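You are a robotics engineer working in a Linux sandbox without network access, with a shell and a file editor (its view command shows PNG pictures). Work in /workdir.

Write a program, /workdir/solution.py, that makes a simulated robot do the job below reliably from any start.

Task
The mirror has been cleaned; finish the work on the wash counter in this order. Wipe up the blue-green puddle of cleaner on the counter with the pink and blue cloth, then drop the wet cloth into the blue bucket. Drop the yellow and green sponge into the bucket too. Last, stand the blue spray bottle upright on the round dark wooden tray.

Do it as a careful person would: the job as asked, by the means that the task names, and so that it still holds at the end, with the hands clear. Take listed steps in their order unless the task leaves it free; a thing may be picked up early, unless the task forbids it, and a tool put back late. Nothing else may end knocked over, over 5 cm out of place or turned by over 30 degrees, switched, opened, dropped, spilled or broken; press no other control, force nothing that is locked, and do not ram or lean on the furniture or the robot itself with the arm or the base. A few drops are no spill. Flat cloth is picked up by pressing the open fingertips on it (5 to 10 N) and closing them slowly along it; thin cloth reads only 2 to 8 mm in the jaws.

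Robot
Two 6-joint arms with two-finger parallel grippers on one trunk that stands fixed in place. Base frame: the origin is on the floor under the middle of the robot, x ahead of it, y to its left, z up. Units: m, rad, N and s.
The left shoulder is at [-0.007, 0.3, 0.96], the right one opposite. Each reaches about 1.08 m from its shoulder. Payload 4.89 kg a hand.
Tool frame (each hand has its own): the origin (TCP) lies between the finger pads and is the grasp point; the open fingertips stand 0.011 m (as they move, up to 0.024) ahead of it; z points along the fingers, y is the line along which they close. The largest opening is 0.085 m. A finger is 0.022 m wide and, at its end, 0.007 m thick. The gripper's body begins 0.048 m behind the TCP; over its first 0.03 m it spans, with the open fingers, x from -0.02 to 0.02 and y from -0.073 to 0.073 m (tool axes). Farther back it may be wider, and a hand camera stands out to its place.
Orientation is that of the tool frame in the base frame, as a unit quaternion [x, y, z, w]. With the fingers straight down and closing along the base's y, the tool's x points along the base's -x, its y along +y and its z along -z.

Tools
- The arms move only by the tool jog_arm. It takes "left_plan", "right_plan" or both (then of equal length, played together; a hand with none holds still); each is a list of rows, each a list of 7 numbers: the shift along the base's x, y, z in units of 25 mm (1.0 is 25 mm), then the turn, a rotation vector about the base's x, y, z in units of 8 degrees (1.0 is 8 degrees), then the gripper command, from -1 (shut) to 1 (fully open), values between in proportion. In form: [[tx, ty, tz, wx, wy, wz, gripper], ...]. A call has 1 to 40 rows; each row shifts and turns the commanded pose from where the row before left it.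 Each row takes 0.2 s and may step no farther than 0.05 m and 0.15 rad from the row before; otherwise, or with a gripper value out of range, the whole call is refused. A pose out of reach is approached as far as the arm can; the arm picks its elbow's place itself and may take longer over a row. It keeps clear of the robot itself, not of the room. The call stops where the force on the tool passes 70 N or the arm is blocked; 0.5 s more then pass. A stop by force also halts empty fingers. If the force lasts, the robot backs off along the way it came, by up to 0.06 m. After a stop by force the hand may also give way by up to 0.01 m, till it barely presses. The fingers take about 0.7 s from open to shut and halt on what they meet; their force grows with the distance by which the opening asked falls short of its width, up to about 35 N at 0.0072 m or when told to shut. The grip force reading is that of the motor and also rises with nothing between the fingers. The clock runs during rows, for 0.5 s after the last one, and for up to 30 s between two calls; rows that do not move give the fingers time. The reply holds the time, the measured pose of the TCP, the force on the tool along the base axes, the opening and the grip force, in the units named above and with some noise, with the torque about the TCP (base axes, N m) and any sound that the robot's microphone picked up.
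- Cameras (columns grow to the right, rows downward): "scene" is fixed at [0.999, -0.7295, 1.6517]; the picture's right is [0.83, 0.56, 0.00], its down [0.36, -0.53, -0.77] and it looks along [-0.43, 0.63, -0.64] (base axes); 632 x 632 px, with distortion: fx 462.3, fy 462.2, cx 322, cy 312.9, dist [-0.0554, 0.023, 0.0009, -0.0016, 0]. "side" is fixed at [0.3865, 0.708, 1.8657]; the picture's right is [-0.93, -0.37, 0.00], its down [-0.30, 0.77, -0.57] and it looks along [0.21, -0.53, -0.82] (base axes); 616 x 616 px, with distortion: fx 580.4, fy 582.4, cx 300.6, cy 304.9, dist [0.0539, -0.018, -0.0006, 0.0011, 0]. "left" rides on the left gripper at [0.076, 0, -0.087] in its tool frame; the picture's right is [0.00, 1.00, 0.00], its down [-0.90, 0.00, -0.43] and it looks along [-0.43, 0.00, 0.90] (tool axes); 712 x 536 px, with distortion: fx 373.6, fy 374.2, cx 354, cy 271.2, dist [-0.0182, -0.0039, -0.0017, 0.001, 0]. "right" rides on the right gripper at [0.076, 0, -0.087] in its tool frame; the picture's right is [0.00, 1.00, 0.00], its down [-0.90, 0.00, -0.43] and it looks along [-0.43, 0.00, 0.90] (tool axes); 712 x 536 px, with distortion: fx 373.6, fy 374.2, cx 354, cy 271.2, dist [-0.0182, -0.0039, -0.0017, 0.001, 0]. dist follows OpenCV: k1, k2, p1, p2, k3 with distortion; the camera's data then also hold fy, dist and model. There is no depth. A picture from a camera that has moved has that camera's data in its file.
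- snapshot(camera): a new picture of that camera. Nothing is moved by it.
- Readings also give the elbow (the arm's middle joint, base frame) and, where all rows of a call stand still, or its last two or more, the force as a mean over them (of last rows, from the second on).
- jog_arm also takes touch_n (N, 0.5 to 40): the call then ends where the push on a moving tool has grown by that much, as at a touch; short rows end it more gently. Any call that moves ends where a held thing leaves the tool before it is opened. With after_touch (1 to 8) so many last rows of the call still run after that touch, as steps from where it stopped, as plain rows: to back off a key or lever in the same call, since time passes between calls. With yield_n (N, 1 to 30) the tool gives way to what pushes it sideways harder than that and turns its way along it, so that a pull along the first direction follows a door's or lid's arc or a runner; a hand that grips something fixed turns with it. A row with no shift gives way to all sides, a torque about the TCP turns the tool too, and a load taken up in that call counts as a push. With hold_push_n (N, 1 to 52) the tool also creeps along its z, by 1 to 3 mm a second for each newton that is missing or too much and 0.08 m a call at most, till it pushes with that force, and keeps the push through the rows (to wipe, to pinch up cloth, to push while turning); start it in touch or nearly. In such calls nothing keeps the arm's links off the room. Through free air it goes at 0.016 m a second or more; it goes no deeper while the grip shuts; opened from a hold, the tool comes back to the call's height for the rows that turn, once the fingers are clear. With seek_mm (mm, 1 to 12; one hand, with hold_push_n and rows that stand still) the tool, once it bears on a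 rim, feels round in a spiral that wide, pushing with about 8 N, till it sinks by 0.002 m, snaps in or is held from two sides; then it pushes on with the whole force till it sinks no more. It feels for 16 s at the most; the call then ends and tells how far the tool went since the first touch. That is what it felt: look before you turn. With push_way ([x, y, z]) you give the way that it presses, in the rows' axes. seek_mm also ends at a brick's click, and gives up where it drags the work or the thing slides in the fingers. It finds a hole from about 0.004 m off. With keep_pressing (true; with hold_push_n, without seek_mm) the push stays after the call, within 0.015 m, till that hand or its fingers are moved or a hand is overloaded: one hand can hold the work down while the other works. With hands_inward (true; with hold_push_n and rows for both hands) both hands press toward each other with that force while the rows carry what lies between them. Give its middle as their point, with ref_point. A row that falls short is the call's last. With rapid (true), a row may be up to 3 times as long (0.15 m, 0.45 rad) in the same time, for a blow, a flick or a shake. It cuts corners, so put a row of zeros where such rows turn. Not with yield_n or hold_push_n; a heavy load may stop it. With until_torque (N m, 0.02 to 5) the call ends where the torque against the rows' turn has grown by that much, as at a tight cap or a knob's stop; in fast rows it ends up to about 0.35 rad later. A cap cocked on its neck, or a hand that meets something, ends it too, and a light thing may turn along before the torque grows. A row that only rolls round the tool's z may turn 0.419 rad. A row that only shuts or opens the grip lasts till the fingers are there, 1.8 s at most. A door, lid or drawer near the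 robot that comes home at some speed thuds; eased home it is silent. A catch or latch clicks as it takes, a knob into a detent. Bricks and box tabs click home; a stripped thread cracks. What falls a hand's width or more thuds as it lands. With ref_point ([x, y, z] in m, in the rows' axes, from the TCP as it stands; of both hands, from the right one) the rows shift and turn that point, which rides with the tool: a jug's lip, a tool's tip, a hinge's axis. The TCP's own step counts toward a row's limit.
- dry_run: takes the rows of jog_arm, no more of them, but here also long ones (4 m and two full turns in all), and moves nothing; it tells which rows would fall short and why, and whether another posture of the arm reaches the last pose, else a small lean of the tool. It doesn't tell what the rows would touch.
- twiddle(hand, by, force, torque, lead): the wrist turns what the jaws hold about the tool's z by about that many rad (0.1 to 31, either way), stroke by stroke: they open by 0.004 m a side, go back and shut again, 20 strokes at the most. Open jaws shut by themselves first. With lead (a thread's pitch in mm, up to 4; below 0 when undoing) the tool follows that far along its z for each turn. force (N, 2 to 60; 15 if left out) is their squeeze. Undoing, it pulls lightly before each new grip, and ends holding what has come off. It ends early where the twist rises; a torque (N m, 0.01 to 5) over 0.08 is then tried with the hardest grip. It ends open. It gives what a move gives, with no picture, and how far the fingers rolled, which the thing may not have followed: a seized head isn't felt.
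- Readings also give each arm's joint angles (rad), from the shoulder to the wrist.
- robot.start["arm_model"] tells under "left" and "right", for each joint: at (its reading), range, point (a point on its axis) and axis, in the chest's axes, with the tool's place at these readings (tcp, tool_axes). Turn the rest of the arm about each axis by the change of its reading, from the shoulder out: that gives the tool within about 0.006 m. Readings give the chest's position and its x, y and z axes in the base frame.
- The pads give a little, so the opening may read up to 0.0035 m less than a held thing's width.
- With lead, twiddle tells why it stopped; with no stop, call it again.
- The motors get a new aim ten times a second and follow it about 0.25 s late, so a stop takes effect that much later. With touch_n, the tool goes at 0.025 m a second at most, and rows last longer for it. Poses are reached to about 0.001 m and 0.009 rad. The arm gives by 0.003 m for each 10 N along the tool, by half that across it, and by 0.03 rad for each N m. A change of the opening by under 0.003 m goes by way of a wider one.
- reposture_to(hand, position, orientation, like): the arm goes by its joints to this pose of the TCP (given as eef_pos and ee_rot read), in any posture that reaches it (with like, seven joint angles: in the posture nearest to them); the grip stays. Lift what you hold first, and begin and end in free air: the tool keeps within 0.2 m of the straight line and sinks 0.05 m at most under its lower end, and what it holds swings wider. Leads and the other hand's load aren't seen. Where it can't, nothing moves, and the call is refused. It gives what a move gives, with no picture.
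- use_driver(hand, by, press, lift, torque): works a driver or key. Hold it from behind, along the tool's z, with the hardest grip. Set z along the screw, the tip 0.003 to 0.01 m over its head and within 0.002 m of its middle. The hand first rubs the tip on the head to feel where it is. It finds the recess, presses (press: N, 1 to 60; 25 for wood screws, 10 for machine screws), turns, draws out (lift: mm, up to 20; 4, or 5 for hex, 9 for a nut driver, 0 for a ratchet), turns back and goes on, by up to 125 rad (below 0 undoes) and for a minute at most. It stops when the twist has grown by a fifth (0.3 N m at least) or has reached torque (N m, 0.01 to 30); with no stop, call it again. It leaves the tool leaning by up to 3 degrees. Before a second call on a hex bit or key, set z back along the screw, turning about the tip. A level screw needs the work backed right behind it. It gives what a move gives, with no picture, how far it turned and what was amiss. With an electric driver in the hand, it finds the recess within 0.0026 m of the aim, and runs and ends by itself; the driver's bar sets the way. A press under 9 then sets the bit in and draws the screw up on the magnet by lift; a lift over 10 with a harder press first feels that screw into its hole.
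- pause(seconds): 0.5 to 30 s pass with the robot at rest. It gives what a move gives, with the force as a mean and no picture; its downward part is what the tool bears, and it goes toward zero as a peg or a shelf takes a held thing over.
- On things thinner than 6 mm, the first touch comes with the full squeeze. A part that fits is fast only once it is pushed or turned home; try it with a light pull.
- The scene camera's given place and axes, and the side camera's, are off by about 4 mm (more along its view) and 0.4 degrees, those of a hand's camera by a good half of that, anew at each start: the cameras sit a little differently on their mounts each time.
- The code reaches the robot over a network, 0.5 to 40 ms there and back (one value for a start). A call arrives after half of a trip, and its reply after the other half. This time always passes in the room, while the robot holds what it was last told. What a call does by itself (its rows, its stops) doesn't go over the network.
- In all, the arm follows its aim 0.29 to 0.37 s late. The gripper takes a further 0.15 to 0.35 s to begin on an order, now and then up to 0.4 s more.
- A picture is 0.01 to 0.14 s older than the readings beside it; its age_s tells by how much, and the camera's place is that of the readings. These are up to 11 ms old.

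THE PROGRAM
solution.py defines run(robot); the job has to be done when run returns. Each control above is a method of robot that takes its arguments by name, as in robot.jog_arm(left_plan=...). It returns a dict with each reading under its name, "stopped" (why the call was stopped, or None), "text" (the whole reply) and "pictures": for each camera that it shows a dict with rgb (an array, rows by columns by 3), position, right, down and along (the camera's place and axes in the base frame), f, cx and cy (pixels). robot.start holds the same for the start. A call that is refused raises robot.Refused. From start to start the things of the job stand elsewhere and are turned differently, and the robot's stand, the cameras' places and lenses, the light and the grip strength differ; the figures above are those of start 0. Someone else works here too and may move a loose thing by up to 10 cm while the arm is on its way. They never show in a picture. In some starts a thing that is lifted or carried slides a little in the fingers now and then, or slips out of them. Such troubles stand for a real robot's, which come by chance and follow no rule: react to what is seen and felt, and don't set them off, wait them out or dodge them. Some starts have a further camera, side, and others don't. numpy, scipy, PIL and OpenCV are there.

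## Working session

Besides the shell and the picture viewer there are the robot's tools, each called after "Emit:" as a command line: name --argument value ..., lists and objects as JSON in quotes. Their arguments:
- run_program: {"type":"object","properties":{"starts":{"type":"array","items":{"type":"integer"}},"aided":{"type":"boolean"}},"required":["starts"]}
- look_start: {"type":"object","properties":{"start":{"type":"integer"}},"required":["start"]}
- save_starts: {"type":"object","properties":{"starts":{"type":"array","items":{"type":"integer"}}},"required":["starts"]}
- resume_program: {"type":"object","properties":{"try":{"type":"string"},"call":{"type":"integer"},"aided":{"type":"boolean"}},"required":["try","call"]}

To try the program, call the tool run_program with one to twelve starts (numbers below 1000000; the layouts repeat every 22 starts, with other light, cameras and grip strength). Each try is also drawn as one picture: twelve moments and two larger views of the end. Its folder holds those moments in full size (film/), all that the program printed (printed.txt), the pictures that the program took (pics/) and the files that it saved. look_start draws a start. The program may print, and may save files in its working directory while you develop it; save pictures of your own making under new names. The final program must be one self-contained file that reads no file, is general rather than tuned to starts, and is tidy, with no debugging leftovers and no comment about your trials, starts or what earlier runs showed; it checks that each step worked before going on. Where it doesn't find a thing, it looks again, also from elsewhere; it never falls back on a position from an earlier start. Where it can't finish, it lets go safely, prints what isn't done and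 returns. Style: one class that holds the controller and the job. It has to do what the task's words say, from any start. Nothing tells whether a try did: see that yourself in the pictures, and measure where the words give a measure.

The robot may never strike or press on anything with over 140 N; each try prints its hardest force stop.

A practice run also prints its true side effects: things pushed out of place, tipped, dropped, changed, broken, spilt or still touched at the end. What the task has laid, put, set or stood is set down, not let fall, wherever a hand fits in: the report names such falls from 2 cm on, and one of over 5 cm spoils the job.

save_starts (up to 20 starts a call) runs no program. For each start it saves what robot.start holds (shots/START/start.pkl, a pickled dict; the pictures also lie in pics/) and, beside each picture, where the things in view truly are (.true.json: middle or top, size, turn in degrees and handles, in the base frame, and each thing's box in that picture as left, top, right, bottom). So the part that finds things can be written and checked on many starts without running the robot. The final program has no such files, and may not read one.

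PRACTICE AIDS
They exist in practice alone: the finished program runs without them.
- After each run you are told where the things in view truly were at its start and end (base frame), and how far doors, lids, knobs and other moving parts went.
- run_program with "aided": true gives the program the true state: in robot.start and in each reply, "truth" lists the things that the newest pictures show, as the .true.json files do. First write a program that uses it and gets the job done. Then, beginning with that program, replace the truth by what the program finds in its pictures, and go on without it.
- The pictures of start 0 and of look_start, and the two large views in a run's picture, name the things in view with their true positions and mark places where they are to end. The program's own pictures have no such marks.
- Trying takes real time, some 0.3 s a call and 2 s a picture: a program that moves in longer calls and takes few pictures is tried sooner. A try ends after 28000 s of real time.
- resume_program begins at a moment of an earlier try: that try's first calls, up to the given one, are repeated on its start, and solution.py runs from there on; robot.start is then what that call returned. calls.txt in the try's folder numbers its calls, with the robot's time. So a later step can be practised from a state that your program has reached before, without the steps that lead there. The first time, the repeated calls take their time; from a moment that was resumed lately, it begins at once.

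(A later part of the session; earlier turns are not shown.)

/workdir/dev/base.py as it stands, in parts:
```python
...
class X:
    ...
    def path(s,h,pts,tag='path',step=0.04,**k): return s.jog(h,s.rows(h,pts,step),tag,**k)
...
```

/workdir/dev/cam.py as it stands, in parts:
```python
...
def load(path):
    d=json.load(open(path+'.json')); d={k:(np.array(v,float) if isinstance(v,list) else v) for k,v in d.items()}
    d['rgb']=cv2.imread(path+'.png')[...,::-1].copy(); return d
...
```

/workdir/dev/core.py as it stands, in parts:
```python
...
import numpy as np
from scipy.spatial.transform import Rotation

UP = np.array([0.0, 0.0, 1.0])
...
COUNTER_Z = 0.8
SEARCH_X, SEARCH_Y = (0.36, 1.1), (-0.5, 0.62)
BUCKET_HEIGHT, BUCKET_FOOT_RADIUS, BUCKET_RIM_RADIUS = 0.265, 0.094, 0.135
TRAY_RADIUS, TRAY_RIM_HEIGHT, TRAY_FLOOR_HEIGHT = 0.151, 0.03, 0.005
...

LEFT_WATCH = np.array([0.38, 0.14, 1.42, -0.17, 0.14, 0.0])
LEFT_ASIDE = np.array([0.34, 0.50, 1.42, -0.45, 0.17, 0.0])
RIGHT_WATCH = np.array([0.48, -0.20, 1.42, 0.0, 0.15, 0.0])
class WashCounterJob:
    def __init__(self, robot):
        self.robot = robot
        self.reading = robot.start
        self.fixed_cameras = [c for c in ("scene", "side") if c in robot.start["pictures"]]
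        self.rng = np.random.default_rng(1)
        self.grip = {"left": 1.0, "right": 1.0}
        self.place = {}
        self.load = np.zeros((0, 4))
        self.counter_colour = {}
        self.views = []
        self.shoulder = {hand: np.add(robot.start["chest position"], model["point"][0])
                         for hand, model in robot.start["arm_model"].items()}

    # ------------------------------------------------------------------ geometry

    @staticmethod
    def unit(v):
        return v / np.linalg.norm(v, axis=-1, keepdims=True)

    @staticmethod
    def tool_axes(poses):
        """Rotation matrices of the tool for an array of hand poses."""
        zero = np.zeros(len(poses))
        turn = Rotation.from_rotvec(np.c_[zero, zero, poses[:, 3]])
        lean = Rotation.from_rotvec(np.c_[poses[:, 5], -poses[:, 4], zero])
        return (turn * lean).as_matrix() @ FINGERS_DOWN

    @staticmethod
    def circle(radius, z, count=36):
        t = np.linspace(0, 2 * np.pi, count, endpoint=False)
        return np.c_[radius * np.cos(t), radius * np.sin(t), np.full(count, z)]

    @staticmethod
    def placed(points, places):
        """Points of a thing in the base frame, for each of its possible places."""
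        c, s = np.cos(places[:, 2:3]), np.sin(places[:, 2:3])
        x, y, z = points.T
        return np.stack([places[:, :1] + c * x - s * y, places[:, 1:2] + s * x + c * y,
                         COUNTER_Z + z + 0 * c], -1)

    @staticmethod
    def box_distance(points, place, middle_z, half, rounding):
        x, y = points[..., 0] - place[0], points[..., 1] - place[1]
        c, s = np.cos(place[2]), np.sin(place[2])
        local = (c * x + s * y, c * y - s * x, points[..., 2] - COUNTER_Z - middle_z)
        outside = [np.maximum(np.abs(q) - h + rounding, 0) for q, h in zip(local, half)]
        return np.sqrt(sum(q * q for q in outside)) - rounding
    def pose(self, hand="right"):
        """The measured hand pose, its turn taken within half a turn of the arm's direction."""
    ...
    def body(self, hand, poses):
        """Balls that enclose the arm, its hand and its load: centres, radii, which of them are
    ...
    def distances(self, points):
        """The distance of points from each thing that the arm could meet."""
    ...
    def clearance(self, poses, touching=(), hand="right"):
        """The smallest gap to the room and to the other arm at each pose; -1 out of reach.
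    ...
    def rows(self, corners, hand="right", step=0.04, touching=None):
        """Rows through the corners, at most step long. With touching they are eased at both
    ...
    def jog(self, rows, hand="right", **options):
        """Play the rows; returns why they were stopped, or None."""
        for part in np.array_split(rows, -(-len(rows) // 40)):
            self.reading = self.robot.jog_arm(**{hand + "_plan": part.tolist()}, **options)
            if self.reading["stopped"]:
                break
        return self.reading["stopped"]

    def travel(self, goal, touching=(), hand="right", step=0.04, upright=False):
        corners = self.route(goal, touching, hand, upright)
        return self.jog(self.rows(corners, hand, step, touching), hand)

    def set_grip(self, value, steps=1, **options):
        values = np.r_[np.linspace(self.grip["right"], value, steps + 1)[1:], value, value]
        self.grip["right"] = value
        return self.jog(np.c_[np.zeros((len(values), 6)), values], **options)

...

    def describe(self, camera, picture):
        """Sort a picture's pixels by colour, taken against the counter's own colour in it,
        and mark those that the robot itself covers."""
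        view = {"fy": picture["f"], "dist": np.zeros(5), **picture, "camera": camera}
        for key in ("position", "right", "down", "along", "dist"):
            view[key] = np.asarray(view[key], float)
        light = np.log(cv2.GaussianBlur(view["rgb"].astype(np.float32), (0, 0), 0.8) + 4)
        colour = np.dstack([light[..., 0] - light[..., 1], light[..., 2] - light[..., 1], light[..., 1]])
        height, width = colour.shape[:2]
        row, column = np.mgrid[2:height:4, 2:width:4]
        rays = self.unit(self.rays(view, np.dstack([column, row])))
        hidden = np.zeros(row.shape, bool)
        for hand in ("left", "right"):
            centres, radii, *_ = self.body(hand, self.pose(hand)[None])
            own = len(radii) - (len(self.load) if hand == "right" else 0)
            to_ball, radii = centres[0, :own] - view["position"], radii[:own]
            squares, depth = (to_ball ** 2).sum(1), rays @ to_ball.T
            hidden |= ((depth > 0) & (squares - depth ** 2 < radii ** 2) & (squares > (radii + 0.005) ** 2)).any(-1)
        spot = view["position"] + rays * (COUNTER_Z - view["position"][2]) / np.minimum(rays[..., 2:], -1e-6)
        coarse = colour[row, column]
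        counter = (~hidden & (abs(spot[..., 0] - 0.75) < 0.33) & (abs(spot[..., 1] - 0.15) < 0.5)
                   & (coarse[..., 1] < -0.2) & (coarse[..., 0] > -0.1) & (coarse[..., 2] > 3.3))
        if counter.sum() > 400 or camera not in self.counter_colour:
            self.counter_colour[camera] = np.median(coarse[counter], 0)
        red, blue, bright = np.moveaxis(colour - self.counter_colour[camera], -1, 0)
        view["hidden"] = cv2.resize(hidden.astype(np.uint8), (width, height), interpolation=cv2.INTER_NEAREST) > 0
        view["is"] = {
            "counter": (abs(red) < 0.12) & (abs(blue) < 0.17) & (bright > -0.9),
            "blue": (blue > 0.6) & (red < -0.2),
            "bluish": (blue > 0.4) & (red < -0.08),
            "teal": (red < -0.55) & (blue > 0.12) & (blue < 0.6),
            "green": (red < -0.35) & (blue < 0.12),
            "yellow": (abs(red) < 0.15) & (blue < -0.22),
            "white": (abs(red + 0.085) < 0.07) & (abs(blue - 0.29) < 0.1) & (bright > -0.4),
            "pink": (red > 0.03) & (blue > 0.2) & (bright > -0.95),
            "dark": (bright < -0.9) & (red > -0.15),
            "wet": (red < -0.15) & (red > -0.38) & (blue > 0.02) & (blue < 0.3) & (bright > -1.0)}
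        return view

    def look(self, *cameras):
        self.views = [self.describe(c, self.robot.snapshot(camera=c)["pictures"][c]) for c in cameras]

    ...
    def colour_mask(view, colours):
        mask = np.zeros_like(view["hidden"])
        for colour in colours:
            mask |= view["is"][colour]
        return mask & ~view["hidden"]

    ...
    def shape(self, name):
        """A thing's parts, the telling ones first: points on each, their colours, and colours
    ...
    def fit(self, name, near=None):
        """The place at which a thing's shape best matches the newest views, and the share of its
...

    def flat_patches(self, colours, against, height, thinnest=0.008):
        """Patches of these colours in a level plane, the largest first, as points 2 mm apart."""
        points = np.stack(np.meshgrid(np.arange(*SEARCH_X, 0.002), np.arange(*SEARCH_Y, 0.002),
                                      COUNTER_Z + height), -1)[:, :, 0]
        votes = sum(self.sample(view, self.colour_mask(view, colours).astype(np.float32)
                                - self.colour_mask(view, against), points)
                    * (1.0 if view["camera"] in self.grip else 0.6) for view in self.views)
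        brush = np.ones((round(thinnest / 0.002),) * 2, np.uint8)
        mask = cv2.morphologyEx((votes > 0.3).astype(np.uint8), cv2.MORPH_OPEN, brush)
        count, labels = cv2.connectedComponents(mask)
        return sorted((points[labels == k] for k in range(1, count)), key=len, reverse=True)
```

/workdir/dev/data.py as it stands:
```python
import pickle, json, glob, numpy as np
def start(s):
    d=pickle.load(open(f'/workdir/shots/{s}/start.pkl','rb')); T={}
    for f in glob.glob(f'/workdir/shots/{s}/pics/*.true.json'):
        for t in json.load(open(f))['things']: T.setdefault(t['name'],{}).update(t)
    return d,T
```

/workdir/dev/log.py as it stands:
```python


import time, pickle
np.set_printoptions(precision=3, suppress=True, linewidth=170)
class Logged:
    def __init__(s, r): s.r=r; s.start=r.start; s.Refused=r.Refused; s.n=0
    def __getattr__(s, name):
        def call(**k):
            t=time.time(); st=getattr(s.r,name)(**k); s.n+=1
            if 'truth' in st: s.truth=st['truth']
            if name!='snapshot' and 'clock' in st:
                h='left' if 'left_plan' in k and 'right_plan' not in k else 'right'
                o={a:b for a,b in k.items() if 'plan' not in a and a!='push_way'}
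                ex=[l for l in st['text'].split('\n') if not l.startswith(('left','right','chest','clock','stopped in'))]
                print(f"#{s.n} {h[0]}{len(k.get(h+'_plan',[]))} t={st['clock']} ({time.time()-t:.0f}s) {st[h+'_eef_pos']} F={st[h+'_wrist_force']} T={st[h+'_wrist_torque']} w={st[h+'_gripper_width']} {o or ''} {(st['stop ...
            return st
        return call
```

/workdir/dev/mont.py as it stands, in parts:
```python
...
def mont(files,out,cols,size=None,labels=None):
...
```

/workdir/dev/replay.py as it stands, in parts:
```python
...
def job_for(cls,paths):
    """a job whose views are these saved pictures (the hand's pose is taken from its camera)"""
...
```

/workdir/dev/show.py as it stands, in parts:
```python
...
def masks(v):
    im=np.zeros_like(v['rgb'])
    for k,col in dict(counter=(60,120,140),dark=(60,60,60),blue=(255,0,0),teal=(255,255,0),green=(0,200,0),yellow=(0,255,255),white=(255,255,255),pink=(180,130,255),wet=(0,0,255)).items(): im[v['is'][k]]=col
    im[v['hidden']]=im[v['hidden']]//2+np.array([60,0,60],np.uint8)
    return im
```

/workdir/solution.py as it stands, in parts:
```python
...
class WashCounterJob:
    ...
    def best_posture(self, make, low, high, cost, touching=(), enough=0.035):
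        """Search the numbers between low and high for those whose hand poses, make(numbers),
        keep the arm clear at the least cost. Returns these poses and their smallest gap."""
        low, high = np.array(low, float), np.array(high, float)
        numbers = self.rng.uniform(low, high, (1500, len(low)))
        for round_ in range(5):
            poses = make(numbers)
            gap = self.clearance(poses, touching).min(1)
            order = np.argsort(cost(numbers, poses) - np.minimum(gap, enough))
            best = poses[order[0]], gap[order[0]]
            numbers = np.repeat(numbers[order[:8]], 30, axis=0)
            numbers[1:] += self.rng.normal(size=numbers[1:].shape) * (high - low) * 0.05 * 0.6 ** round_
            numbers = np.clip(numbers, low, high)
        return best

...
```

View /workdir/view/a.png

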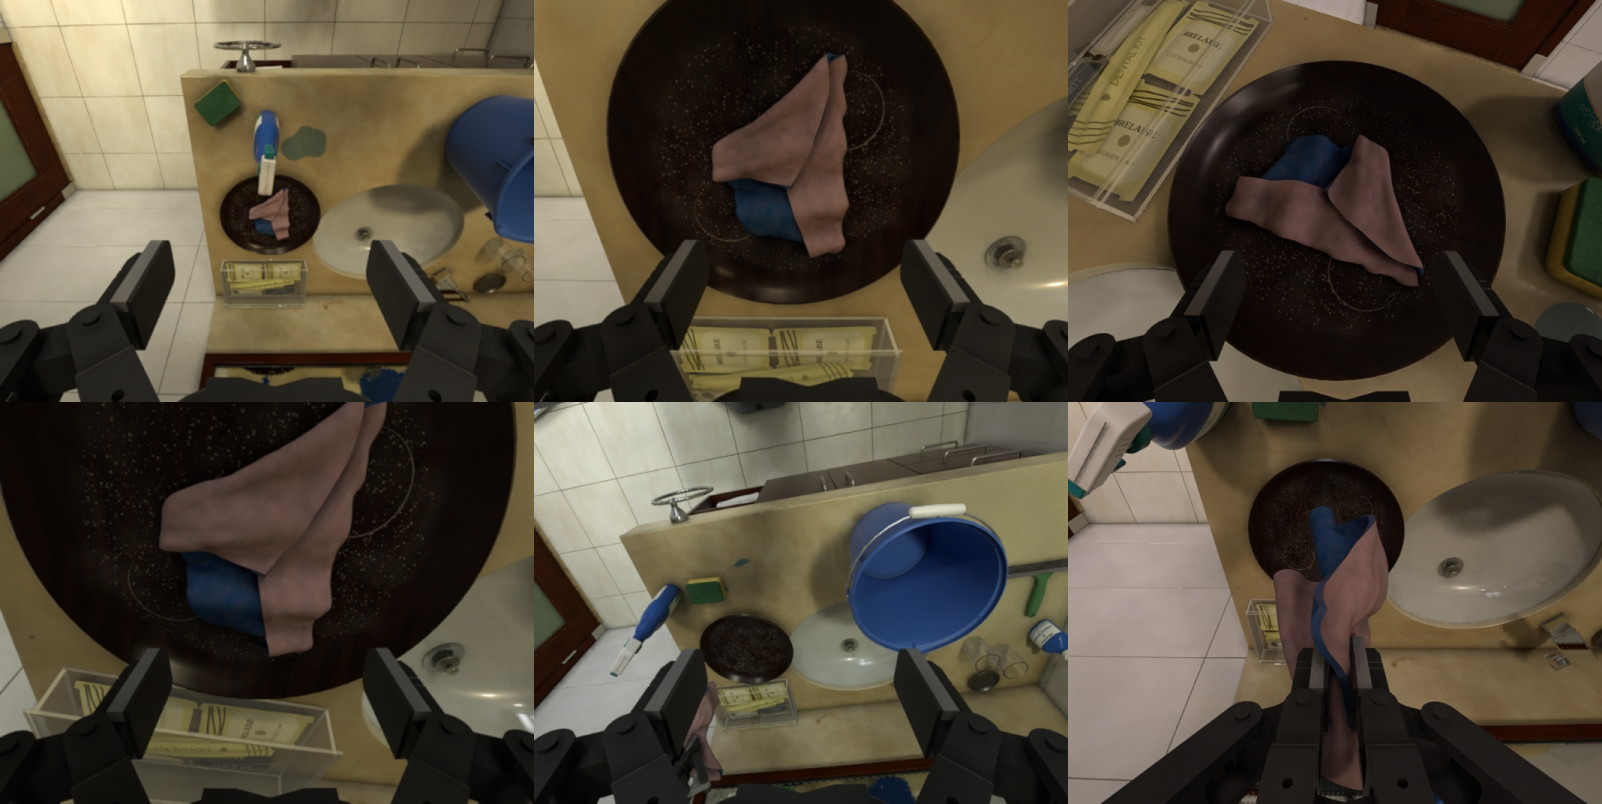

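```bash
cd /workdir && python3 - <<'E'
import re
s=open('dev/core.py').read()
old=s[s.index("        counter = (~hidden & (abs(spot"):s.index('        view["hidden"] = cv2.resize')]
new='''        counter = ~hidden & (abs(spot[..., 0] - 0.75) < 0.33) & (abs(spot[..., 1] - 0.15) < 0.5) & (coarse[..., 2] > 3.3)
        if camera not in self.counter_colour:
            beige = counter & (coarse[..., 1] < -0.2) & (coarse[..., 0] > -0.1)
            self.counter_colour[camera] = np.median(coarse[beige if beige.any() else ~hidden], 0)
        counter &= (abs(coarse - self.counter_colour[camera])[..., :2] < 0.1).all(-1)
        if counter.sum() > 400:
            self.counter_colour[camera][2] = np.median(coarse[counter, 2])
        red, blue, bright = np.moveaxis(colour - self.counter_colour[camera], -1, 0)
'''
s=s.replace(old,new)
old=s[s.index("    @staticmethod\n    def sample("):s.index("    def describe(")]
new='''    @staticmethod
    def project(view, points):
        """The columns and rows at which points appear."""
        q = (points - view["position"]) @ np.array([view["right"], view["down"], view["along"]]).T
        depth = np.maximum(q[..., 2], 1e-3)
        x, y = np.clip(q[..., 0] / depth, -1.3, 1.3), np.clip(q[..., 1] / depth, -1.3, 1.3)
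        k1, k2, p1, p2, k3 = view["dist"]
        r2 = x * x + y * y
        gain = 1 + r2 * (k1 + r2 * (k2 + r2 * k3))
        u = view["f"] * (x * gain + 2 * p1 * x * y + p2 * (r2 + 2 * x * x)) + view["cx"]
        v = view["fy"] * (y * gain + 2 * p2 * x * y + p1 * (r2 + 2 * y * y)) + view["cy"]
        return u.astype(np.float32), v.astype(np.float32)

    def sample(self, view, image, points):
        """The image's values where an array (rows, columns, 3) of points appears; 0 outside it."""
        return cv2.remap(image, *self.project(view, points), cv2.INTER_LINEAR)

    def outline(self, view, points):
        """The part of a picture that the hull of these points covers."""
        mask = np.zeros(view["hidden"].shape, np.uint8)
        cv2.fillConvexPoly(mask, cv2.convexHull(np.stack(self.project(view, points), -1).astype(np.int32)), 1)
        return mask > 0

'''
s=s.replace(old,new)
open('dev/core.py','w').write(s)
E
python3 - <<'E'
import sys; sys.path.insert(0,'/workdir/dev')
from core import *; from replay import job_for; from show import masks; from mont import mont
ims=[]
for ps in (['runs/007_start15/pics/004_right','runs/007_start15/pics/008_right'],['runs/007_start9/pics/003_right','runs/007_start9/pics/007_right'],['runs/003_start0/pics/000_right','runs/003_start0/pics/011_right']):
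    j=job_for(WashCounterJob,['/workdir/'+p for p in ps]); print(j.counter_colour)
    ims+=[masks(v) for v in j.views]
mont(ims[::2]+ims[1::2],'/workdir/view/a.png',3,(534,402))
E
```

```text
{'right': array([ 0.16052032, -0.44449306,  4.6143417 ], dtype=float32)}
{'right': array([ 0.19142294, -0.37474585,  4.431656  ], dtype=float32)}
{'right': array([ 0.11208868, -0.3595333 ,  4.5484076 ], dtype=float32)}
```

View /workdir/view/a.png

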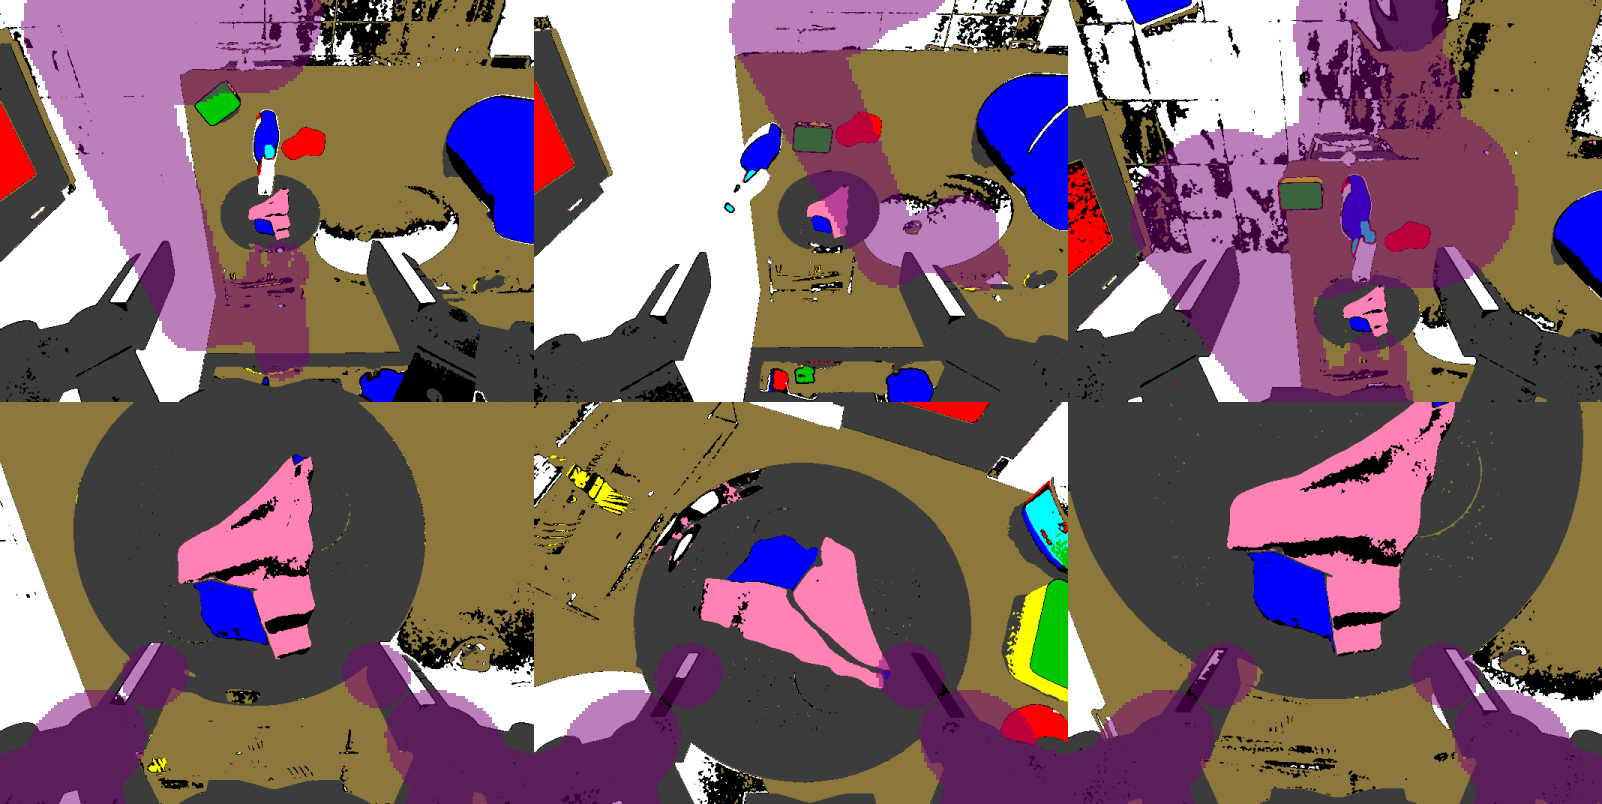

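```bash
cd /workdir && python3 - <<'E'
s=open('dev/core.py').read()
s=s.replace('''"pink": (red > 0.03) & (blue > 0.2) & (bright > -0.95),''','''"pink": (red > 0.03) & (blue > 0.08) & (red + blue > 0.24) & (bright > -0.95),''')
old=s[s.index("    def flat_patches("):]
new='''    def hull(self, name):
        """Points that enclose a standing thing at its place."""
        parts, halo = self.shape(name)
        return self.placed(np.vstack([halo] + [points for points, *_ in parts]), self.place[name][None])[0]

    def level_map(self, colours, against, height):
        """A grid of points, 2 mm apart in a level plane, and the views' votes for these colours
        and against them at each. What the bottle, the bucket or the sponge cover has no vote."""
        points = np.stack(np.meshgrid(np.arange(*SEARCH_X, GRID), np.arange(*SEARCH_Y, GRID),
                                      COUNTER_Z + height), -1)[:, :, 0]
        votes = 0
        for view in self.views:
            image = np.dstack([self.colour_mask(view, colours), self.colour_mask(view, against)]).astype(np.float32)
            for name in self.place.keys() - {"tray"}:
                image[self.outline(view, self.hull(name))] = 0
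            votes = votes + self.sample(view, image, points) * (1.0 if view["camera"] in self.grip else 0.6)
        return points, votes[..., 0], votes[..., 1]

    @staticmethod
    def patches(mask, thinnest):
        """The connected parts of a map, the largest first, with gaps closed and specks left out."""
        brush = np.ones((round(thinnest / GRID) | 1,) * 2, np.uint8)
        mask = cv2.morphologyEx(cv2.morphologyEx(mask.astype(np.uint8), cv2.MORPH_OPEN, brush), cv2.MORPH_CLOSE, brush)
        count, labels = cv2.connectedComponents(mask)
        return sorted((labels == k for k in range(1, count)), key=np.sum, reverse=True)
'''
s=s.replace(old,new)
s=s.replace('''SEARCH_X, SEARCH_Y = (0.36, 1.1), (-0.5, 0.62)
''','''SEARCH_X, SEARCH_Y, GRID = (0.36, 1.1), (-0.5, 0.62), 0.002
''')
s=s.replace('''
LEFT_WATCH =''','''LEAST_MATCH = {"bucket": 0.7, "tray": 0.55, "bottle": 0.55, "sponge": 0.6}

LEFT_WATCH =''')
s=s.replace('''        self.load = np.zeros((0, 4))
''','''        self.held = None
        self.load = np.zeros((0, 4))
''')
s=s.replace('''            own = len(radii) - (len(self.load) if hand == "right" else 0)
            to_ball, radii = centres[0, :own] - view["position"], radii[:own]
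''','''            to_ball = centres[0] - view["position"]
''')
open('dev/core.py','w').write(s)
E
cat > dev/job.py <<'E'

    def update(self, *cameras, exact=None):
        """Look again and follow the standing things that have moved. The thing named in exact
        is measured anew in any case; returns whether it was seen."""
        self.look(*cameras)
        seen = set()
        for name in self.place.keys() - {self.held}:
            place, match = self.fit(name, self.place[name])
            print("   ", name, place, round(match, 2))
            if match > LEAST_MATCH[name]:
                seen.add(name)
                if name == exact or self.moved(place, self.place[name], name) > 0.018:
                    self.place[name] = place
        return exact in seen

    @staticmethod
    def moved(place, before, name):
        period = np.pi if name == "sponge" else 2 * np.pi
        turned = abs((place[2] - before[2] + period / 2) % period - period / 2)
        return np.linalg.norm(place[:2] - before[:2]) + 0.05 * turned

    def find_cloth(self):
        """The middle of the cloth where it lies, or None."""
        points, cloth, other = self.level_map(["pink", "blue"], ["counter", "dark", "white"], 0.02)
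        pink = self.level_map(["pink"], [], 0.02)[1] > 0.3
        for patch in self.patches(cloth - other > 0.3, 0.01):
            if patch.sum() * GRID ** 2 > 0.003 and pink[patch].mean() > 0.1:
                return points[patch].mean(0)
        return None

    def find_wet(self, around=None):
        """The wet points of the counter: the largest puddle, or all that is left around earlier
        wet points. Also returns the share of those points that was in sight."""
        points, wet, dry = self.level_map(["wet"], ["counter"], 0.0)
        found = self.patches(wet - dry > 0.3, 0.006)
        if around is None:
            return (points[found[0]] if found else points[:0, 0]), 1.0
        distance = cKDTree(around).query(points, distance_upper_bound=0.05)[0]
        left = sum(found, np.zeros(wet.shape, bool)) & (distance < 0.05)
        return points[left], (wet + dry > 0.3)[distance < GRID].mean()

    # ------------------------------------------------------------------ choosing postures

    def best_posture(self, make, low, high, cost=None, touching=(), enough=0.03):
        """Search the numbers between low and high for those whose hand poses, make(numbers),
        keep the arm clear at the least cost and with the least turning and leaning."""
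        low, high, now = np.array(low, float), np.array(high, float), self.pose()
        numbers = self.rng.uniform(low, high, (1500, len(low)))
        for round_ in range(6):
            poses = make(numbers)
            gap = self.clearance(poses, touching).min(1)
            price = (0.025 * (poses[:, 0, 4:] ** 2).sum(1) + 0.004 * np.linalg.norm(poses[:, 0, 3:] - now[3:], axis=1)
                     + (cost(numbers, poses) if cost else 0) - np.minimum(gap, enough) - 3 * np.minimum(gap - 0.01, 0))
            order = np.argsort(price)
            best, best_gap = poses[order[0]], gap[order[0]]
            numbers = np.repeat(numbers[order[:8]], 30, axis=0)
            numbers[1:] += self.rng.normal(size=numbers[1:].shape) * (high - low) * 0.05 * 0.6 ** round_
            numbers = np.clip(numbers, low, high)
        print("    posture", best[-1], round(best_gap, 3))
        if best_gap < 0:
            raise RuntimeError("there is no room for the arm")
        return best

    @staticmethod
    def at(positions, angles):
        """Hand poses: each of the positions with each set of angles."""
        positions = np.broadcast_to(positions, (len(angles), *np.shape(positions)[-2:]))
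        return np.concatenate([positions, np.repeat(angles[:, None], positions.shape[1], 1)], 2)

    def approach_line(self, grasps, backs):
        """For each grasp pose, the poses that stand back from it along the fingers."""
        along = self.tool_axes(grasps)[:, None, :, 2]
        return self.at(grasps[:, None, :3] - np.array(backs)[:, None] * along, grasps[:, 3:])

    def raised(self, height):
        return self.pose() + np.r_[height * UP, 0, 0, 0]

    # ------------------------------------------------------------------ the job

    def survey(self):
        self.travel(LEFT_WATCH, hand="left")
        self.travel(RIGHT_WATCH)
        self.look("right", "left")
        for name in ("bucket", "tray", "bottle", "sponge"):
            self.place[name], match = self.fit(name)
            print("   ", name, self.place[name], match)
        self.cloth = self.find_cloth()
        self.puddle = self.find_wet()[0]
        print("    puddle", self.puddle.mean(0), len(self.puddle), "cloth", self.cloth)

    def take_cloth(self):
        def make(numbers):
            pinch = np.c_[np.tile(self.cloth, (len(numbers), 1)), numbers, 0 * numbers[:, 0]]
            return self.approach_line(pinch, (0.1, 0, 0)) + np.outer((0.05, 0.045, 0), np.r_[UP, 0, 0, 0])

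        def plan():
            return self.best_posture(make, (-2.8, -0.95), (3.6, 0.95), touching=("counter", "tray"))

        self.travel(plan()[0])
        self.update("right", "left", "scene")
        self.cloth = self.find_cloth()
        print("    cloth", self.cloth)
        poses = plan()
        self.travel(poses[1], ("counter", "tray"))
        self.jog(self.rows([poses[2] - [0, 0, 0.02, 0, 0, 0]], step=0.005), touch_n=4)
        self.set_grip(-1, 10, hold_push_n=6, push_way=[0, 0, -1])
        self.jog(self.rows([self.raised(0.06), poses[0]], step=0.02))
        self.held, self.load = "cloth", np.array([(x, 0, 0.03, 0.03) for x in (-0.05, 0, 0.05)])

    def strokes(self, wet):
        """Strokes to and fro over the wet points, kept a little off the bottle and the sponge."""
        middle = wet[:, :2].mean(0)
        axes = np.linalg.svd(wet[:, :2] - middle, full_matrices=False)[2]
        along, across = ((wet[:, :2] - middle) @ axes.T).T
        lanes = np.linspace(across.min(), across.max(), int(np.ptp(across) / 0.03) + 3)[1:-1]
        path = []
        for index, lane in enumerate(lanes):
            near = along[np.argsort(abs(across - lane))[:len(wet) // len(lanes)]]
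            reach = max(np.ptp(near) / 2 - 0.01, 0.025) * (-1) ** index
            path += [((near.max() + near.min()) / 2 + end, lane) for end in (-reach, reach)]
        path = middle + np.array(path) @ axes
        shifts = np.vstack([self.circle(r, 0, 24) for r in np.arange(0, 0.06, 0.005)])
        spots = np.c_[path, np.full(len(path), COUNTER_Z + 0.025)][:, None] + shifts
        gaps = [gap for name, gap in self.distances(spots).items() if name in ("bottle", "sponge", "bucket")]
        return spots[np.arange(len(spots)), np.minimum(np.min(gaps, 0), 0.04).argmax(1)]

    def wipe(self, wet):
        def plan():
            path = self.strokes(wet)
            spots = np.vstack([path[0] + 0.1 * UP, path])
            load, self.load = self.load, self.load[:0]
            poses = self.best_posture(lambda angles: self.at(spots, angles), (-2.8, -0.95, -0.95), (3.6, 0.95, 0.95),
                                      touching=("counter", "tray"))
            self.load = load
            return poses

        poses = plan()
        print("    path", poses[1:, :2].round(3).tolist())
        self.travel(poses[0])
        self.jog(self.rows([poses[1] + [0, 0, 0.04, 0, 0, 0]], step=0.02))
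        self.jog(self.rows([poses[1] - [0, 0, 0.02, 0, 0, 0]], step=0.005), touch_n=3)
        poses[:, 2] = self.pose()[2]
        self.jog(self.rows(poses[2:], step=0.014), hold_push_n=5, push_way=[0, 0, -1])
        self.jog(self.rows([self.raised(0.1)], step=0.025))

    def sight_blocked(self, poses, eye, targets):
        """The share of the targets that the right arm, at each pose, hides from a camera."""
        centres, radii, *_ = self.body("right", poses)
        to_ball = centres - eye
        aside = (to_ball ** 2).sum(-1)[..., None] - (to_ball @ self.unit(targets - eye).T) ** 2
        return (aside < (radii[:, None] + 0.02) ** 2).any(1).mean(1)

    def wet_left(self):
        eye = self.pose("left")[:3] + self.tool_axes(self.pose("left")[None])[0] @ [0.076, 0, -0.087]
        now = self.pose()
        targets = self.puddle[::len(self.puddle) // 20]
        aside = self.best_posture(lambda shifts: (now + np.c_[shifts, 0 * shifts])[:, None], (-0.05, -0.15, 0), (0.2, 0.1, 0.25),
                                  lambda shifts, poses: 0.1 * np.linalg.norm(shifts, axis=1) + 0.1 * self.sight_blocked(poses[:, 0], eye, targets),
                                  enough=0.04)
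        self.travel(aside[0])
        self.update("left", "right", *self.fixed_cameras)
        wet, seen = self.find_wet(self.puddle)
        print("    wet left", len(wet), wet.mean(0) if len(wet) else "", "seen", seen)
        return wet

    def wipe_up(self):
        self.take_cloth()
        wet = self.puddle
        for _ in range(3):
            self.wipe(wet)
            wet = self.wet_left()
            if len(wet) < 15:
                break

    def drop_in_bucket(self):
        self.travel(LEFT_ASIDE, hand="left")

        def make(numbers):
            poses = np.c_[np.tile(self.place["bucket"][:2], (len(numbers), 1)), numbers]
            poses[:, :2] -= (self.tool_axes(poses) @ self.load[:, :3].mean(0))[:, :2]
            above = poses.copy()
            above[:, 2] = COUNTER_Z + BUCKET_HEIGHT + 0.11
            return np.stack([above, poses], 1)

        def plan():
            rim = COUNTER_Z + BUCKET_HEIGHT
            return self.best_posture(make, (rim - 0.08, -2.8, -1.1, -1.1), (rim + 0.06, 3.6, 1.1, 1.1),
                                     lambda numbers, poses: 0.25 * numbers[:, 0], enough=0.025)

        self.travel(plan()[0])
        self.update("left", "scene", exact="bucket")
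        poses = plan()
        self.jog(self.rows(poses, step=0.025, touching=()))
        self.set_grip(1)
        self.held, self.load = None, self.load[:0]
        self.jog(self.rows([poses[0]], step=0.025))
        self.look("right", "left", *self.fixed_cameras)

    def take_sponge(self):
        def make(numbers):
            x, y, turn = self.place["sponge"]
            yaw = turn + np.pi * np.round((numbers[:, 0] - turn) / np.pi)
            grasps = np.c_[np.tile([x, y, COUNTER_Z + 0.026], (len(yaw), 1)), yaw, numbers[:, 1:]]
            return self.approach_line(grasps, (0.14, 0.05, 0))

        def plan():
            return self.best_posture(make, (-2.8, -0.9, -0.15), (3.6, 0.9, 0.15), lambda n, p: 0.3 * n[:, 2] ** 2,
                                     touching=("counter", "sponge"))

        self.travel(plan()[0])
        self.update("right", "scene", exact="sponge")
        self.travel(plan()[1], ("counter", "sponge"))
        self.update("right", exact="sponge")
        poses = plan()
        self.jog(self.rows(poses[1:], step=0.005), touch_n=4)
        self.look("right")
        self.set_grip(-1)
        del self.place["sponge"]
        self.jog(self.rows([self.raised(0.03), poses[0]], step=0.02))
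        self.held, self.load = "sponge", np.array([(x, 0, 0.008, 0.034) for x in (-0.022, 0.022)])

    def stand_bottle(self):
        def make(numbers):
            x, y, turn = self.place["bottle"]
            yaw = turn + np.pi * np.round((numbers[:, 0] - turn) / np.pi)
            grasps = np.c_[np.tile([x, y, COUNTER_Z + 0.256], (len(yaw), 1)), yaw, numbers[:, 1], 0 * yaw]
            ends = grasps.copy()
            ends[:, :2], ends[:, 3] = self.place["tray"][:2], yaw + numbers[:, 2]
            return np.concatenate([self.approach_line(grasps, (0.14, 0.055, 0)), self.approach_line(ends, (0.08, 0)),
                                   ends[:, None] + [0, 0, 0.05, 0, 0, 0]], 1)

        def plan():
            return self.best_posture(make, (-2.8, -0.6, -2.5), (3.6, 0.6, 2.5), lambda n, p: 0.003 * abs(n[:, 2]),
                                     touching=("bottle",), enough=0.015)

        self.travel(plan()[0])
        self.update("right", "scene", exact="bottle")
        self.travel(plan()[1], ("bottle",))
        self.update("right", exact="bottle")
        poses = plan()
        self.jog(self.rows(poses[1:3], step=0.005), touch_n=3)
        self.update("right", exact="bottle")
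        self.set_grip(-1, 5)
        self.jog(self.rows([self.raised(0.045)], step=0.015))
        self.held = "bottle"
        del self.place["bottle"]
        self.update("right", "left", "scene", exact="tray")
        end = np.r_[self.place["tray"][:2], self.pose()[2], poses[-1, 3:]]
        self.jog(self.rows([end], step=0.02, touching=()))
        self.update("right", "left", "scene", exact="tray")
        self.jog(self.rows([self.raised(-0.06)], step=0.004), touch_n=3)
        self.set_grip(1, 5)
        self.held = None
        self.place["bottle"] = self.place["tray"].copy()
        self.jog(self.rows(self.approach_line(self.pose()[None], (0.1,))[0], step=0.02))
        self.update("right", "left", "scene", exact="bottle")
E
sed -i 's/^from scipy.spatial.transform import Rotation/from scipy.spatial import cKDTree\nfrom scipy.spatial.transform import Rotation/' dev/core.py
cat > dev/e6.py <<'E'
def run(robot):
    j=WashCounterJob(Logged(robot)); j.survey(); j.wipe_up(); j.drop_in_bucket(); j.take_sponge(); j.drop_in_bucket(); j.travel(LEFT_WATCH,hand='left'); j.stand_bottle()
E
cat dev/core.py dev/job.py dev/log.py dev/e6.py > solution.py; python3 -c "import solution"; sed -n 1,30p dev/kin.py
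```

```text
import numpy as np
from scipy.spatial.transform import Rotation as Rot
DOWN = np.diag([-1.0, 1.0, -1.0]); UP=np.array([0,0,1.0])
def unit(v): return v/np.linalg.norm(v,axis=-1,keepdims=True)
def axes_of(pose):
    pose=np.atleast_2d(pose); z=0*pose[:,0]
    r=Rot.from_rotvec(np.c_[z,z,pose[:,3]])*Rot.from_rotvec(np.c_[pose[:,5],-pose[:,4],z])
    return r.as_matrix()@DOWN
def pose_of(p,R,near):
    M=R@DOWN
    b=M[2]   # base z seen in the leaned frame
    ang=np.arctan2(np.hypot(b[0],b[1]),b[2]); t=np.cross(b,UP); t=t/max(np.linalg.norm(t),1e-9)*ang
    Z=M@Rot.from_rotvec(t).as_matrix().T
    yaw=np.arctan2(Z[1,0],Z[0,0]); yaw=near+(yaw-near+np.pi)%(2*np.pi)-np.pi
    return np.r_[p,yaw,-t[1],t[0]]
def hand_spheres(width):
    h=width/2
    S=[(0,0,-0.255,.05),(0,0,-0.22,.05),(0,0,-0.18,.043),(0,0,-0.14,.043),(0,0,-0.105,.043),(-0.045,0,-0.11,.025),(0.055,0,-0.12,.015),(0.082,0,-0.1,.026)]
    for s in(-1,1):
        S+=[(0,s*0.047,-0.085,.024),(0,s*(0.025+0.7*h),-0.055,.021),(0,s*(h+0.012),-0.028,.016),(0,s*(h+0.003),0.0,.012)]
    return np.array(S)
def skeleton(hand,poses,width=0.085,load=None):
    base=np.array([0.06,0.42 if hand=='left' else -0.42,0.96]); sg=-1 if hand=='left' else 1
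    poses=np.atleast_2d(poses); R=axes_of(poses); P=poses[:,:3]; a=R[:,:,2]
    W3=P-0.242*a; d=W3-base; rad=np.hypot(d[:,0],d[:,1])
    az=np.arctan2(d[:,1],d[:,0])-sg*np.arcsin(np.clip(0.134/rad,0,1))
    u=np.c_[np.cos(az),np.sin(az),0*az]; l=np.cross(UP,u)
    w=np.cross(a,l); s5=np.linalg.norm(w,axis=1); w/=s5[:,None]
    W2=W3-0.1*w; W1=W2-sg*0.127*l
    r=((W1-base)*u).sum(1); h=W1[:,2]-base[2]; D=np.hypot(r,h)
```

```bash
cd /workdir && python3 - <<'E'
import pickle
W=pickle.load(open('dev/worlds.pkl','rb')); print(type(W)); w=W[0]; print({k:(v if getattr(v,'size',0)<10 else v.shape) for k,v in w.items()})
E
cat > dev/mock.py <<'E'
"""kinematic stand-in for the robot, with perception replaced by the truth"""
import sys,pickle,copy,time,io,contextlib; sys.path.insert(0,'/workdir/dev'); sys.path.insert(0,'/workdir')
import numpy as np
from scipy.spatial.transform import Rotation as R
from data import start
W=pickle.load(open('/workdir/dev/worlds.pkl','rb'))
class Fake:
    class Refused(Exception): pass
    def __init__(s,n):
        s.start=start(n)[0]; s.r={k:copy.deepcopy(v) for k,v in s.start.items() if k!='pictures'}; s.w=copy.deepcopy(W[n]); s.t=0; s.tc=0; s.held=None; s.log=[]; s.job=None; s.wet=s.w['puddle']
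        s.r['stopped']=None; s.r['text']=''
    def jog_arm(s,left_plan=None,right_plan=None,**o):
        h='left' if left_plan else 'right'; rows=np.array(left_plan or right_plan); j=s.job; s.r=dict(s.r); j.reading=s.r; s.r['stopped']=None
        assert len(rows)<=40 and (np.linalg.norm(rows[:,:3],axis=1)*0.025<=0.05).all() and (np.linalg.norm(rows[:,3:6],axis=1)*np.radians(8)<=0.15).all()
        t0=s.t
        for row in rows:
            s.r[h+'_eef_pos']=np.array(s.r[h+'_eef_pos'])+row[:3]*0.025
            s.r[h+'_ee_rot']=(R.from_rotvec(row[3:6]*np.radians(8))*R.from_quat(s.r[h+'_ee_rot'])).as_quat()
            p=j.pose(h); s.r[h+'_joint angles']=[p[3]*(1 if h=='right' else -1),0,0,0,0,0,0]
            s.t+=max(0.2,np.linalg.norm(row[:3])*('touch_n' in o))
            s.log.append((h,p,j.clearance(p[None],('counter','tray') if s.held in(None,'cloth') else ('counter','tray','bottle'),h)[0],s.held))
            if h=='right':
                if row[6]<-0.9 and s.held is None:
                    d={k:np.linalg.norm(p[:3]-np.r_[s.w[k][:2],z]) for k,z in(('cloth',0.825),('sponge',0.825),('bottle',1.056)) if k in s.w}
                    k=min(d,key=d.get)
                    if d[k]<0.03: s.held=k; s.yaw0=s.w[k][2]-p[3]; del s.w[k]; s.r['right_gripper_width']={'cloth':0.0095,'sponge':0.04,'bottle':0.024}[k]
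                if row[6]>0.2 and s.held:
                    if s.held=='bottle': s.w['bottle']=np.r_[p[:2],p[3]+s.yaw0]
                    else: s.w[s.held+'_in']=True
                    s.held=None
                if s.held is None: s.r['right_gripper_width']=(row[6]+1)*0.0425
                if 'hold_push_n' in o and s.held=='cloth': s.wet=s.wet[np.linalg.norm(s.wet[:,:2]-p[:2],axis=1)>0.035]
                floor={'cloth':0.835,'bottle':1.061}.get(s.held,0.824 if 'cloth' in s.w and np.linalg.norm(p[:2]-s.w['cloth'][:2])<0.05 else 0)
                if 'touch_n' in o and p[2]<floor and row[2]<0: s.r['stopped']='the force on the tool changed by as much as was asked'; break
        s.t+=0.5
        if s.held=='cloth': s.tc+=s.t-t0
        s.r['right_wrist_force']=[0,0,-5*(s.held=='bottle')]
        return s.r
    def pause(s,seconds): return s.r
E
```

```text
<class 'dict'>
{'bottle': array([ 0.562     , -0.243     , -0.10471976]), 'bucket': [0.65, 0.365], 'tray': [0.92, -0.196], 'sponge': array([ 0.552     , -0.361     ,  1.59301489]), 'puddle': (1793, 3), 'cloth': {'name': 'cleaning cloth', 'centre': [0.92, -0.19, 0.817], 'corners': [[0.986, -0.23, 0.81], [1.0, -0.134, 0.807], [0.821, -0.157, 0.813], [0.897, -0.256, 0.821]], 'top_z': 0.834, 'box': [198, 381, 253, 453]}}
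```

```bash
cd /workdir && python3 - <<'E'
s=open('dev/mock.py').read()
s=s.replace("s.job=None; s.wet=s.w['puddle']","s.job=None; s.wet=s.w['puddle']\n        s.w['cloth']=np.r_[s.w['cloth']['centre'][:2],0]; s.w['bucket']=np.r_[s.w['bucket'],0]; s.w['tray']=np.r_[s.w['tray'],0]")
open('dev/mock.py','w').write(s)
E
cat > dev/t_mock.py <<'E'
from mock import *
import solution as S
class J(S.WashCounterJob):
    def look(s,*c): pass
    def fit(s,name,near=None):
        w=s.robot.w
        return (w[name].copy(),0.9) if name in w else (np.zeros(3),0)
    def find_cloth(s): return np.r_[s.robot.w['cloth'][:2],0.82]
    def find_wet(s,around=None): return s.robot.wet,1.0
for n in map(int,sys.argv[1:] or range(22)):
    f=Fake(n); j=J(f); f.job=j; out=io.StringIO(); t=time.time(); err=''
    try:
        with contextlib.redirect_stdout(out):
            j.survey(); j.wipe_up(); j.drop_in_bucket(); j.take_sponge(); j.drop_in_bucket(); j.travel(S.LEFT_WATCH,hand='left'); j.stand_bottle()
    except RuntimeError as e: err=str(e)
    L=out.getvalue().split('\n'); open(f'/tmp/mock{n}.txt','w').write(out.getvalue())
    print(n,'sim %.0f cloth %.0f cpu %.0f'%(f.t,f.tc,time.time()-t),'gaps',[int(1000*float(l.split()[-1])) for l in L if 'posture' in l],'wet',[l.split()[2] for l in L if 'wet left' in l],err)
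E
python3 dev/t_mock.py
```

```text
0 sim 102 cloth 31 cpu 7 gaps [35, 36, 21, 88, 28, 33, 30, 30, 30, 28, 26, 35, 35, 35] wet ['0'] 
1 sim 101 cloth 35 cpu 8 gaps [30, 30, 24, 61, 26, 25, 35, 35, 35, 26, 26, 36, 36, 36] wet ['0'] 
2 sim 102 cloth 30 cpu 8 gaps [30, 30, 30, 74, 23, 25, 30, 30, 30, 27, 28, 36, 36, 36] wet ['0'] 
3 sim 50 cloth 33 cpu 5 gaps [30, 30, 21, 42, 26, 25, 35] wet ['0'] there is no clear way for the arm
4 sim 109 cloth 41 cpu 8 gaps [30, 31, 20, 41, 25, 34, 17, 17, 17, 29, 30, 36, 36, 36] wet ['0'] 
5 sim 108 cloth 31 cpu 8 gaps [24, 24, 11, 58, 25, 26, 29, 29, 29, 26, 25, 34, 34, 34] wet ['0'] 
6 sim 101 cloth 31 cpu 8 gaps [30, 30, 26, 104, 25, 26, 30, 30, 30, 27, 26, 36, 36, 36] wet ['0'] 
7 sim 105 cloth 39 cpu 7 gaps [30, 30, 11, 40, 23, 23, 35, 35, 35, 31, 30, 36, 36, 36] wet ['0'] 
8 sim 101 cloth 35 cpu 8 gaps [30, 30, 18, 40, 23, 23, 32, 32, 32, 27, 34, 36, 36, 36] wet ['0'] 
9 sim 99 cloth 30 cpu 7 gaps [16, 16, 27, 82, 26, 30, 15, 16, 16, 25, 28, 36, 36, 36] wet ['0'] 
10 sim 100 cloth 33 cpu 8 gaps [24, 25, 27, 56, 26, 26, 35, 35, 35, 25, 26, 34, 34, 34] wet ['0'] 
11 sim 101 cloth 31 cpu 8 gaps [30, 30, 30, 64, 22, 22, 30, 30, 30, 32, 33, 35, 35, 35] wet ['0'] 
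12 sim 100 cloth 32 cpu 9 gaps [29, 29, 22, 55, 23, 25, 35, 35, 35, 29, 27, 36, 36, 36] wet ['0'] 
13 sim 99 cloth 36 cpu 10 gaps [30, 31, 2, 40, 23, 23, 35, 35, 35, 25, 26, 37, 37, 37] wet ['0'] 
14 sim 97 cloth 31 cpu 8 gaps [30, 30, 30, 53, 23, 23, 17, 17, 17, 26, 29, 37, 37, 37] wet ['0'] 
15 sim 110 cloth 42 cpu 9 gaps [30, 31, 9, 40, 27, 25, 34, 34, 34, 29, 26, 36, 36, 36] wet ['0'] 
16 sim 105 cloth 31 cpu 9 gaps [33, 33, 15, 75, 25, 26, 7, 7, 7, 26, 25, 36, 36, 36] wet ['0'] 
17 sim 102 cloth 34 cpu 9 gaps [30, 30, 26, 40, 27, 25, 32, 32, 32, 25, 26, 36, 36, 36] wet ['0'] 
18 sim 76 cloth 33 cpu 7 gaps [30, 30, 30, 40, 41, 27, 30, 30, 30, 29, 25, 35] wet ['0'] there is no clear way for the arm
19 sim 103 cloth 31 cpu 7 gaps [28, 28, 30, 70, 26, 25, 30, 30, 30, 20, 25, 36, 36, 36] wet ['0'] 
20 sim 82 cloth 35 cpu 8 gaps [30, 30, 17, 40, 25, 39, 30, 30, 30, 26, 25, 35] wet ['0'] there is no clear way for the arm
21 sim 104 cloth 32 cpu 8 gaps [30, 30, 23, 79, 25, 26, 35, 35, 35, 25, 25, 36, 36, 36] wet ['0'] 
```

```bash
cd /workdir && cat > dev/log.py <<'E'


import time, pickle
np.set_printoptions(precision=3, suppress=True, linewidth=170)
class Logged:
    def __init__(s, r): s.r=r; s.start=r.start; s.Refused=r.Refused; s.n=0; s.known={}; s.last=r.start
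    def __getattr__(s, name):
        def call(**k):
            t=time.time(); st=getattr(s.r,name)(**k); s.n+=1
            if name=='snapshot':
                pickle.dump({a:b for a,b in s.last.items() if a not in('pictures','arm_model')}, open(f"reading_{s.n:03d}.pkl",'wb'))
                for th in st.get('truth') or []:
                    if 'handle' in th['name'] or 'trigger' in th['name']: continue
                    c=np.array(th.get('centre',th.get('top')))
                    if th['name'] not in s.known or np.linalg.norm(c-s.known[th['name']])>0.002:
                        s.known[th['name']]=c; print(f"  TRUE#{s.n} {th['name']} {c} yaw {th.get('yaw')} tilt {th.get('tilt')}")
            elif 'clock' in st:
                s.last=st
                h='left' if 'left_plan' in k and 'right_plan' not in k else 'right'
                o={a:b for a,b in k.items() if 'plan' not in a and a!='push_way'}
                ex=[l for l in st['text'].split('\n') if not l.startswith(('left','right','chest','clock','stopped in'))]
                print(f"#{s.n} {h[0]}{len(k.get(h+'_plan',[]))} t={st['clock']} ({time.time()-t:.0f}s) {st[h+'_eef_pos']} F={st[h+'_wrist_force']} T={st[h+'_wrist_torque']} w={st[h+'_gripper_width']} {o or ''} {(st['stopped'] or '')[:130]} {ex or ''}")
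            return st
        return call
E
cat > dev/e6.py <<'E'
def run(robot):
    j=WashCounterJob(Logged(robot)); j.survey(); j.wipe_up(); j.drop_in_bucket(); j.take_sponge(); j.drop_in_bucket(); j.travel(LEFT_WATCH,hand='left'); j.stand_bottle()
    print("\n"*60)
E
cat dev/core.py dev/job.py dev/log.py dev/e6.py > solution.py
```

```text
(no output)
```

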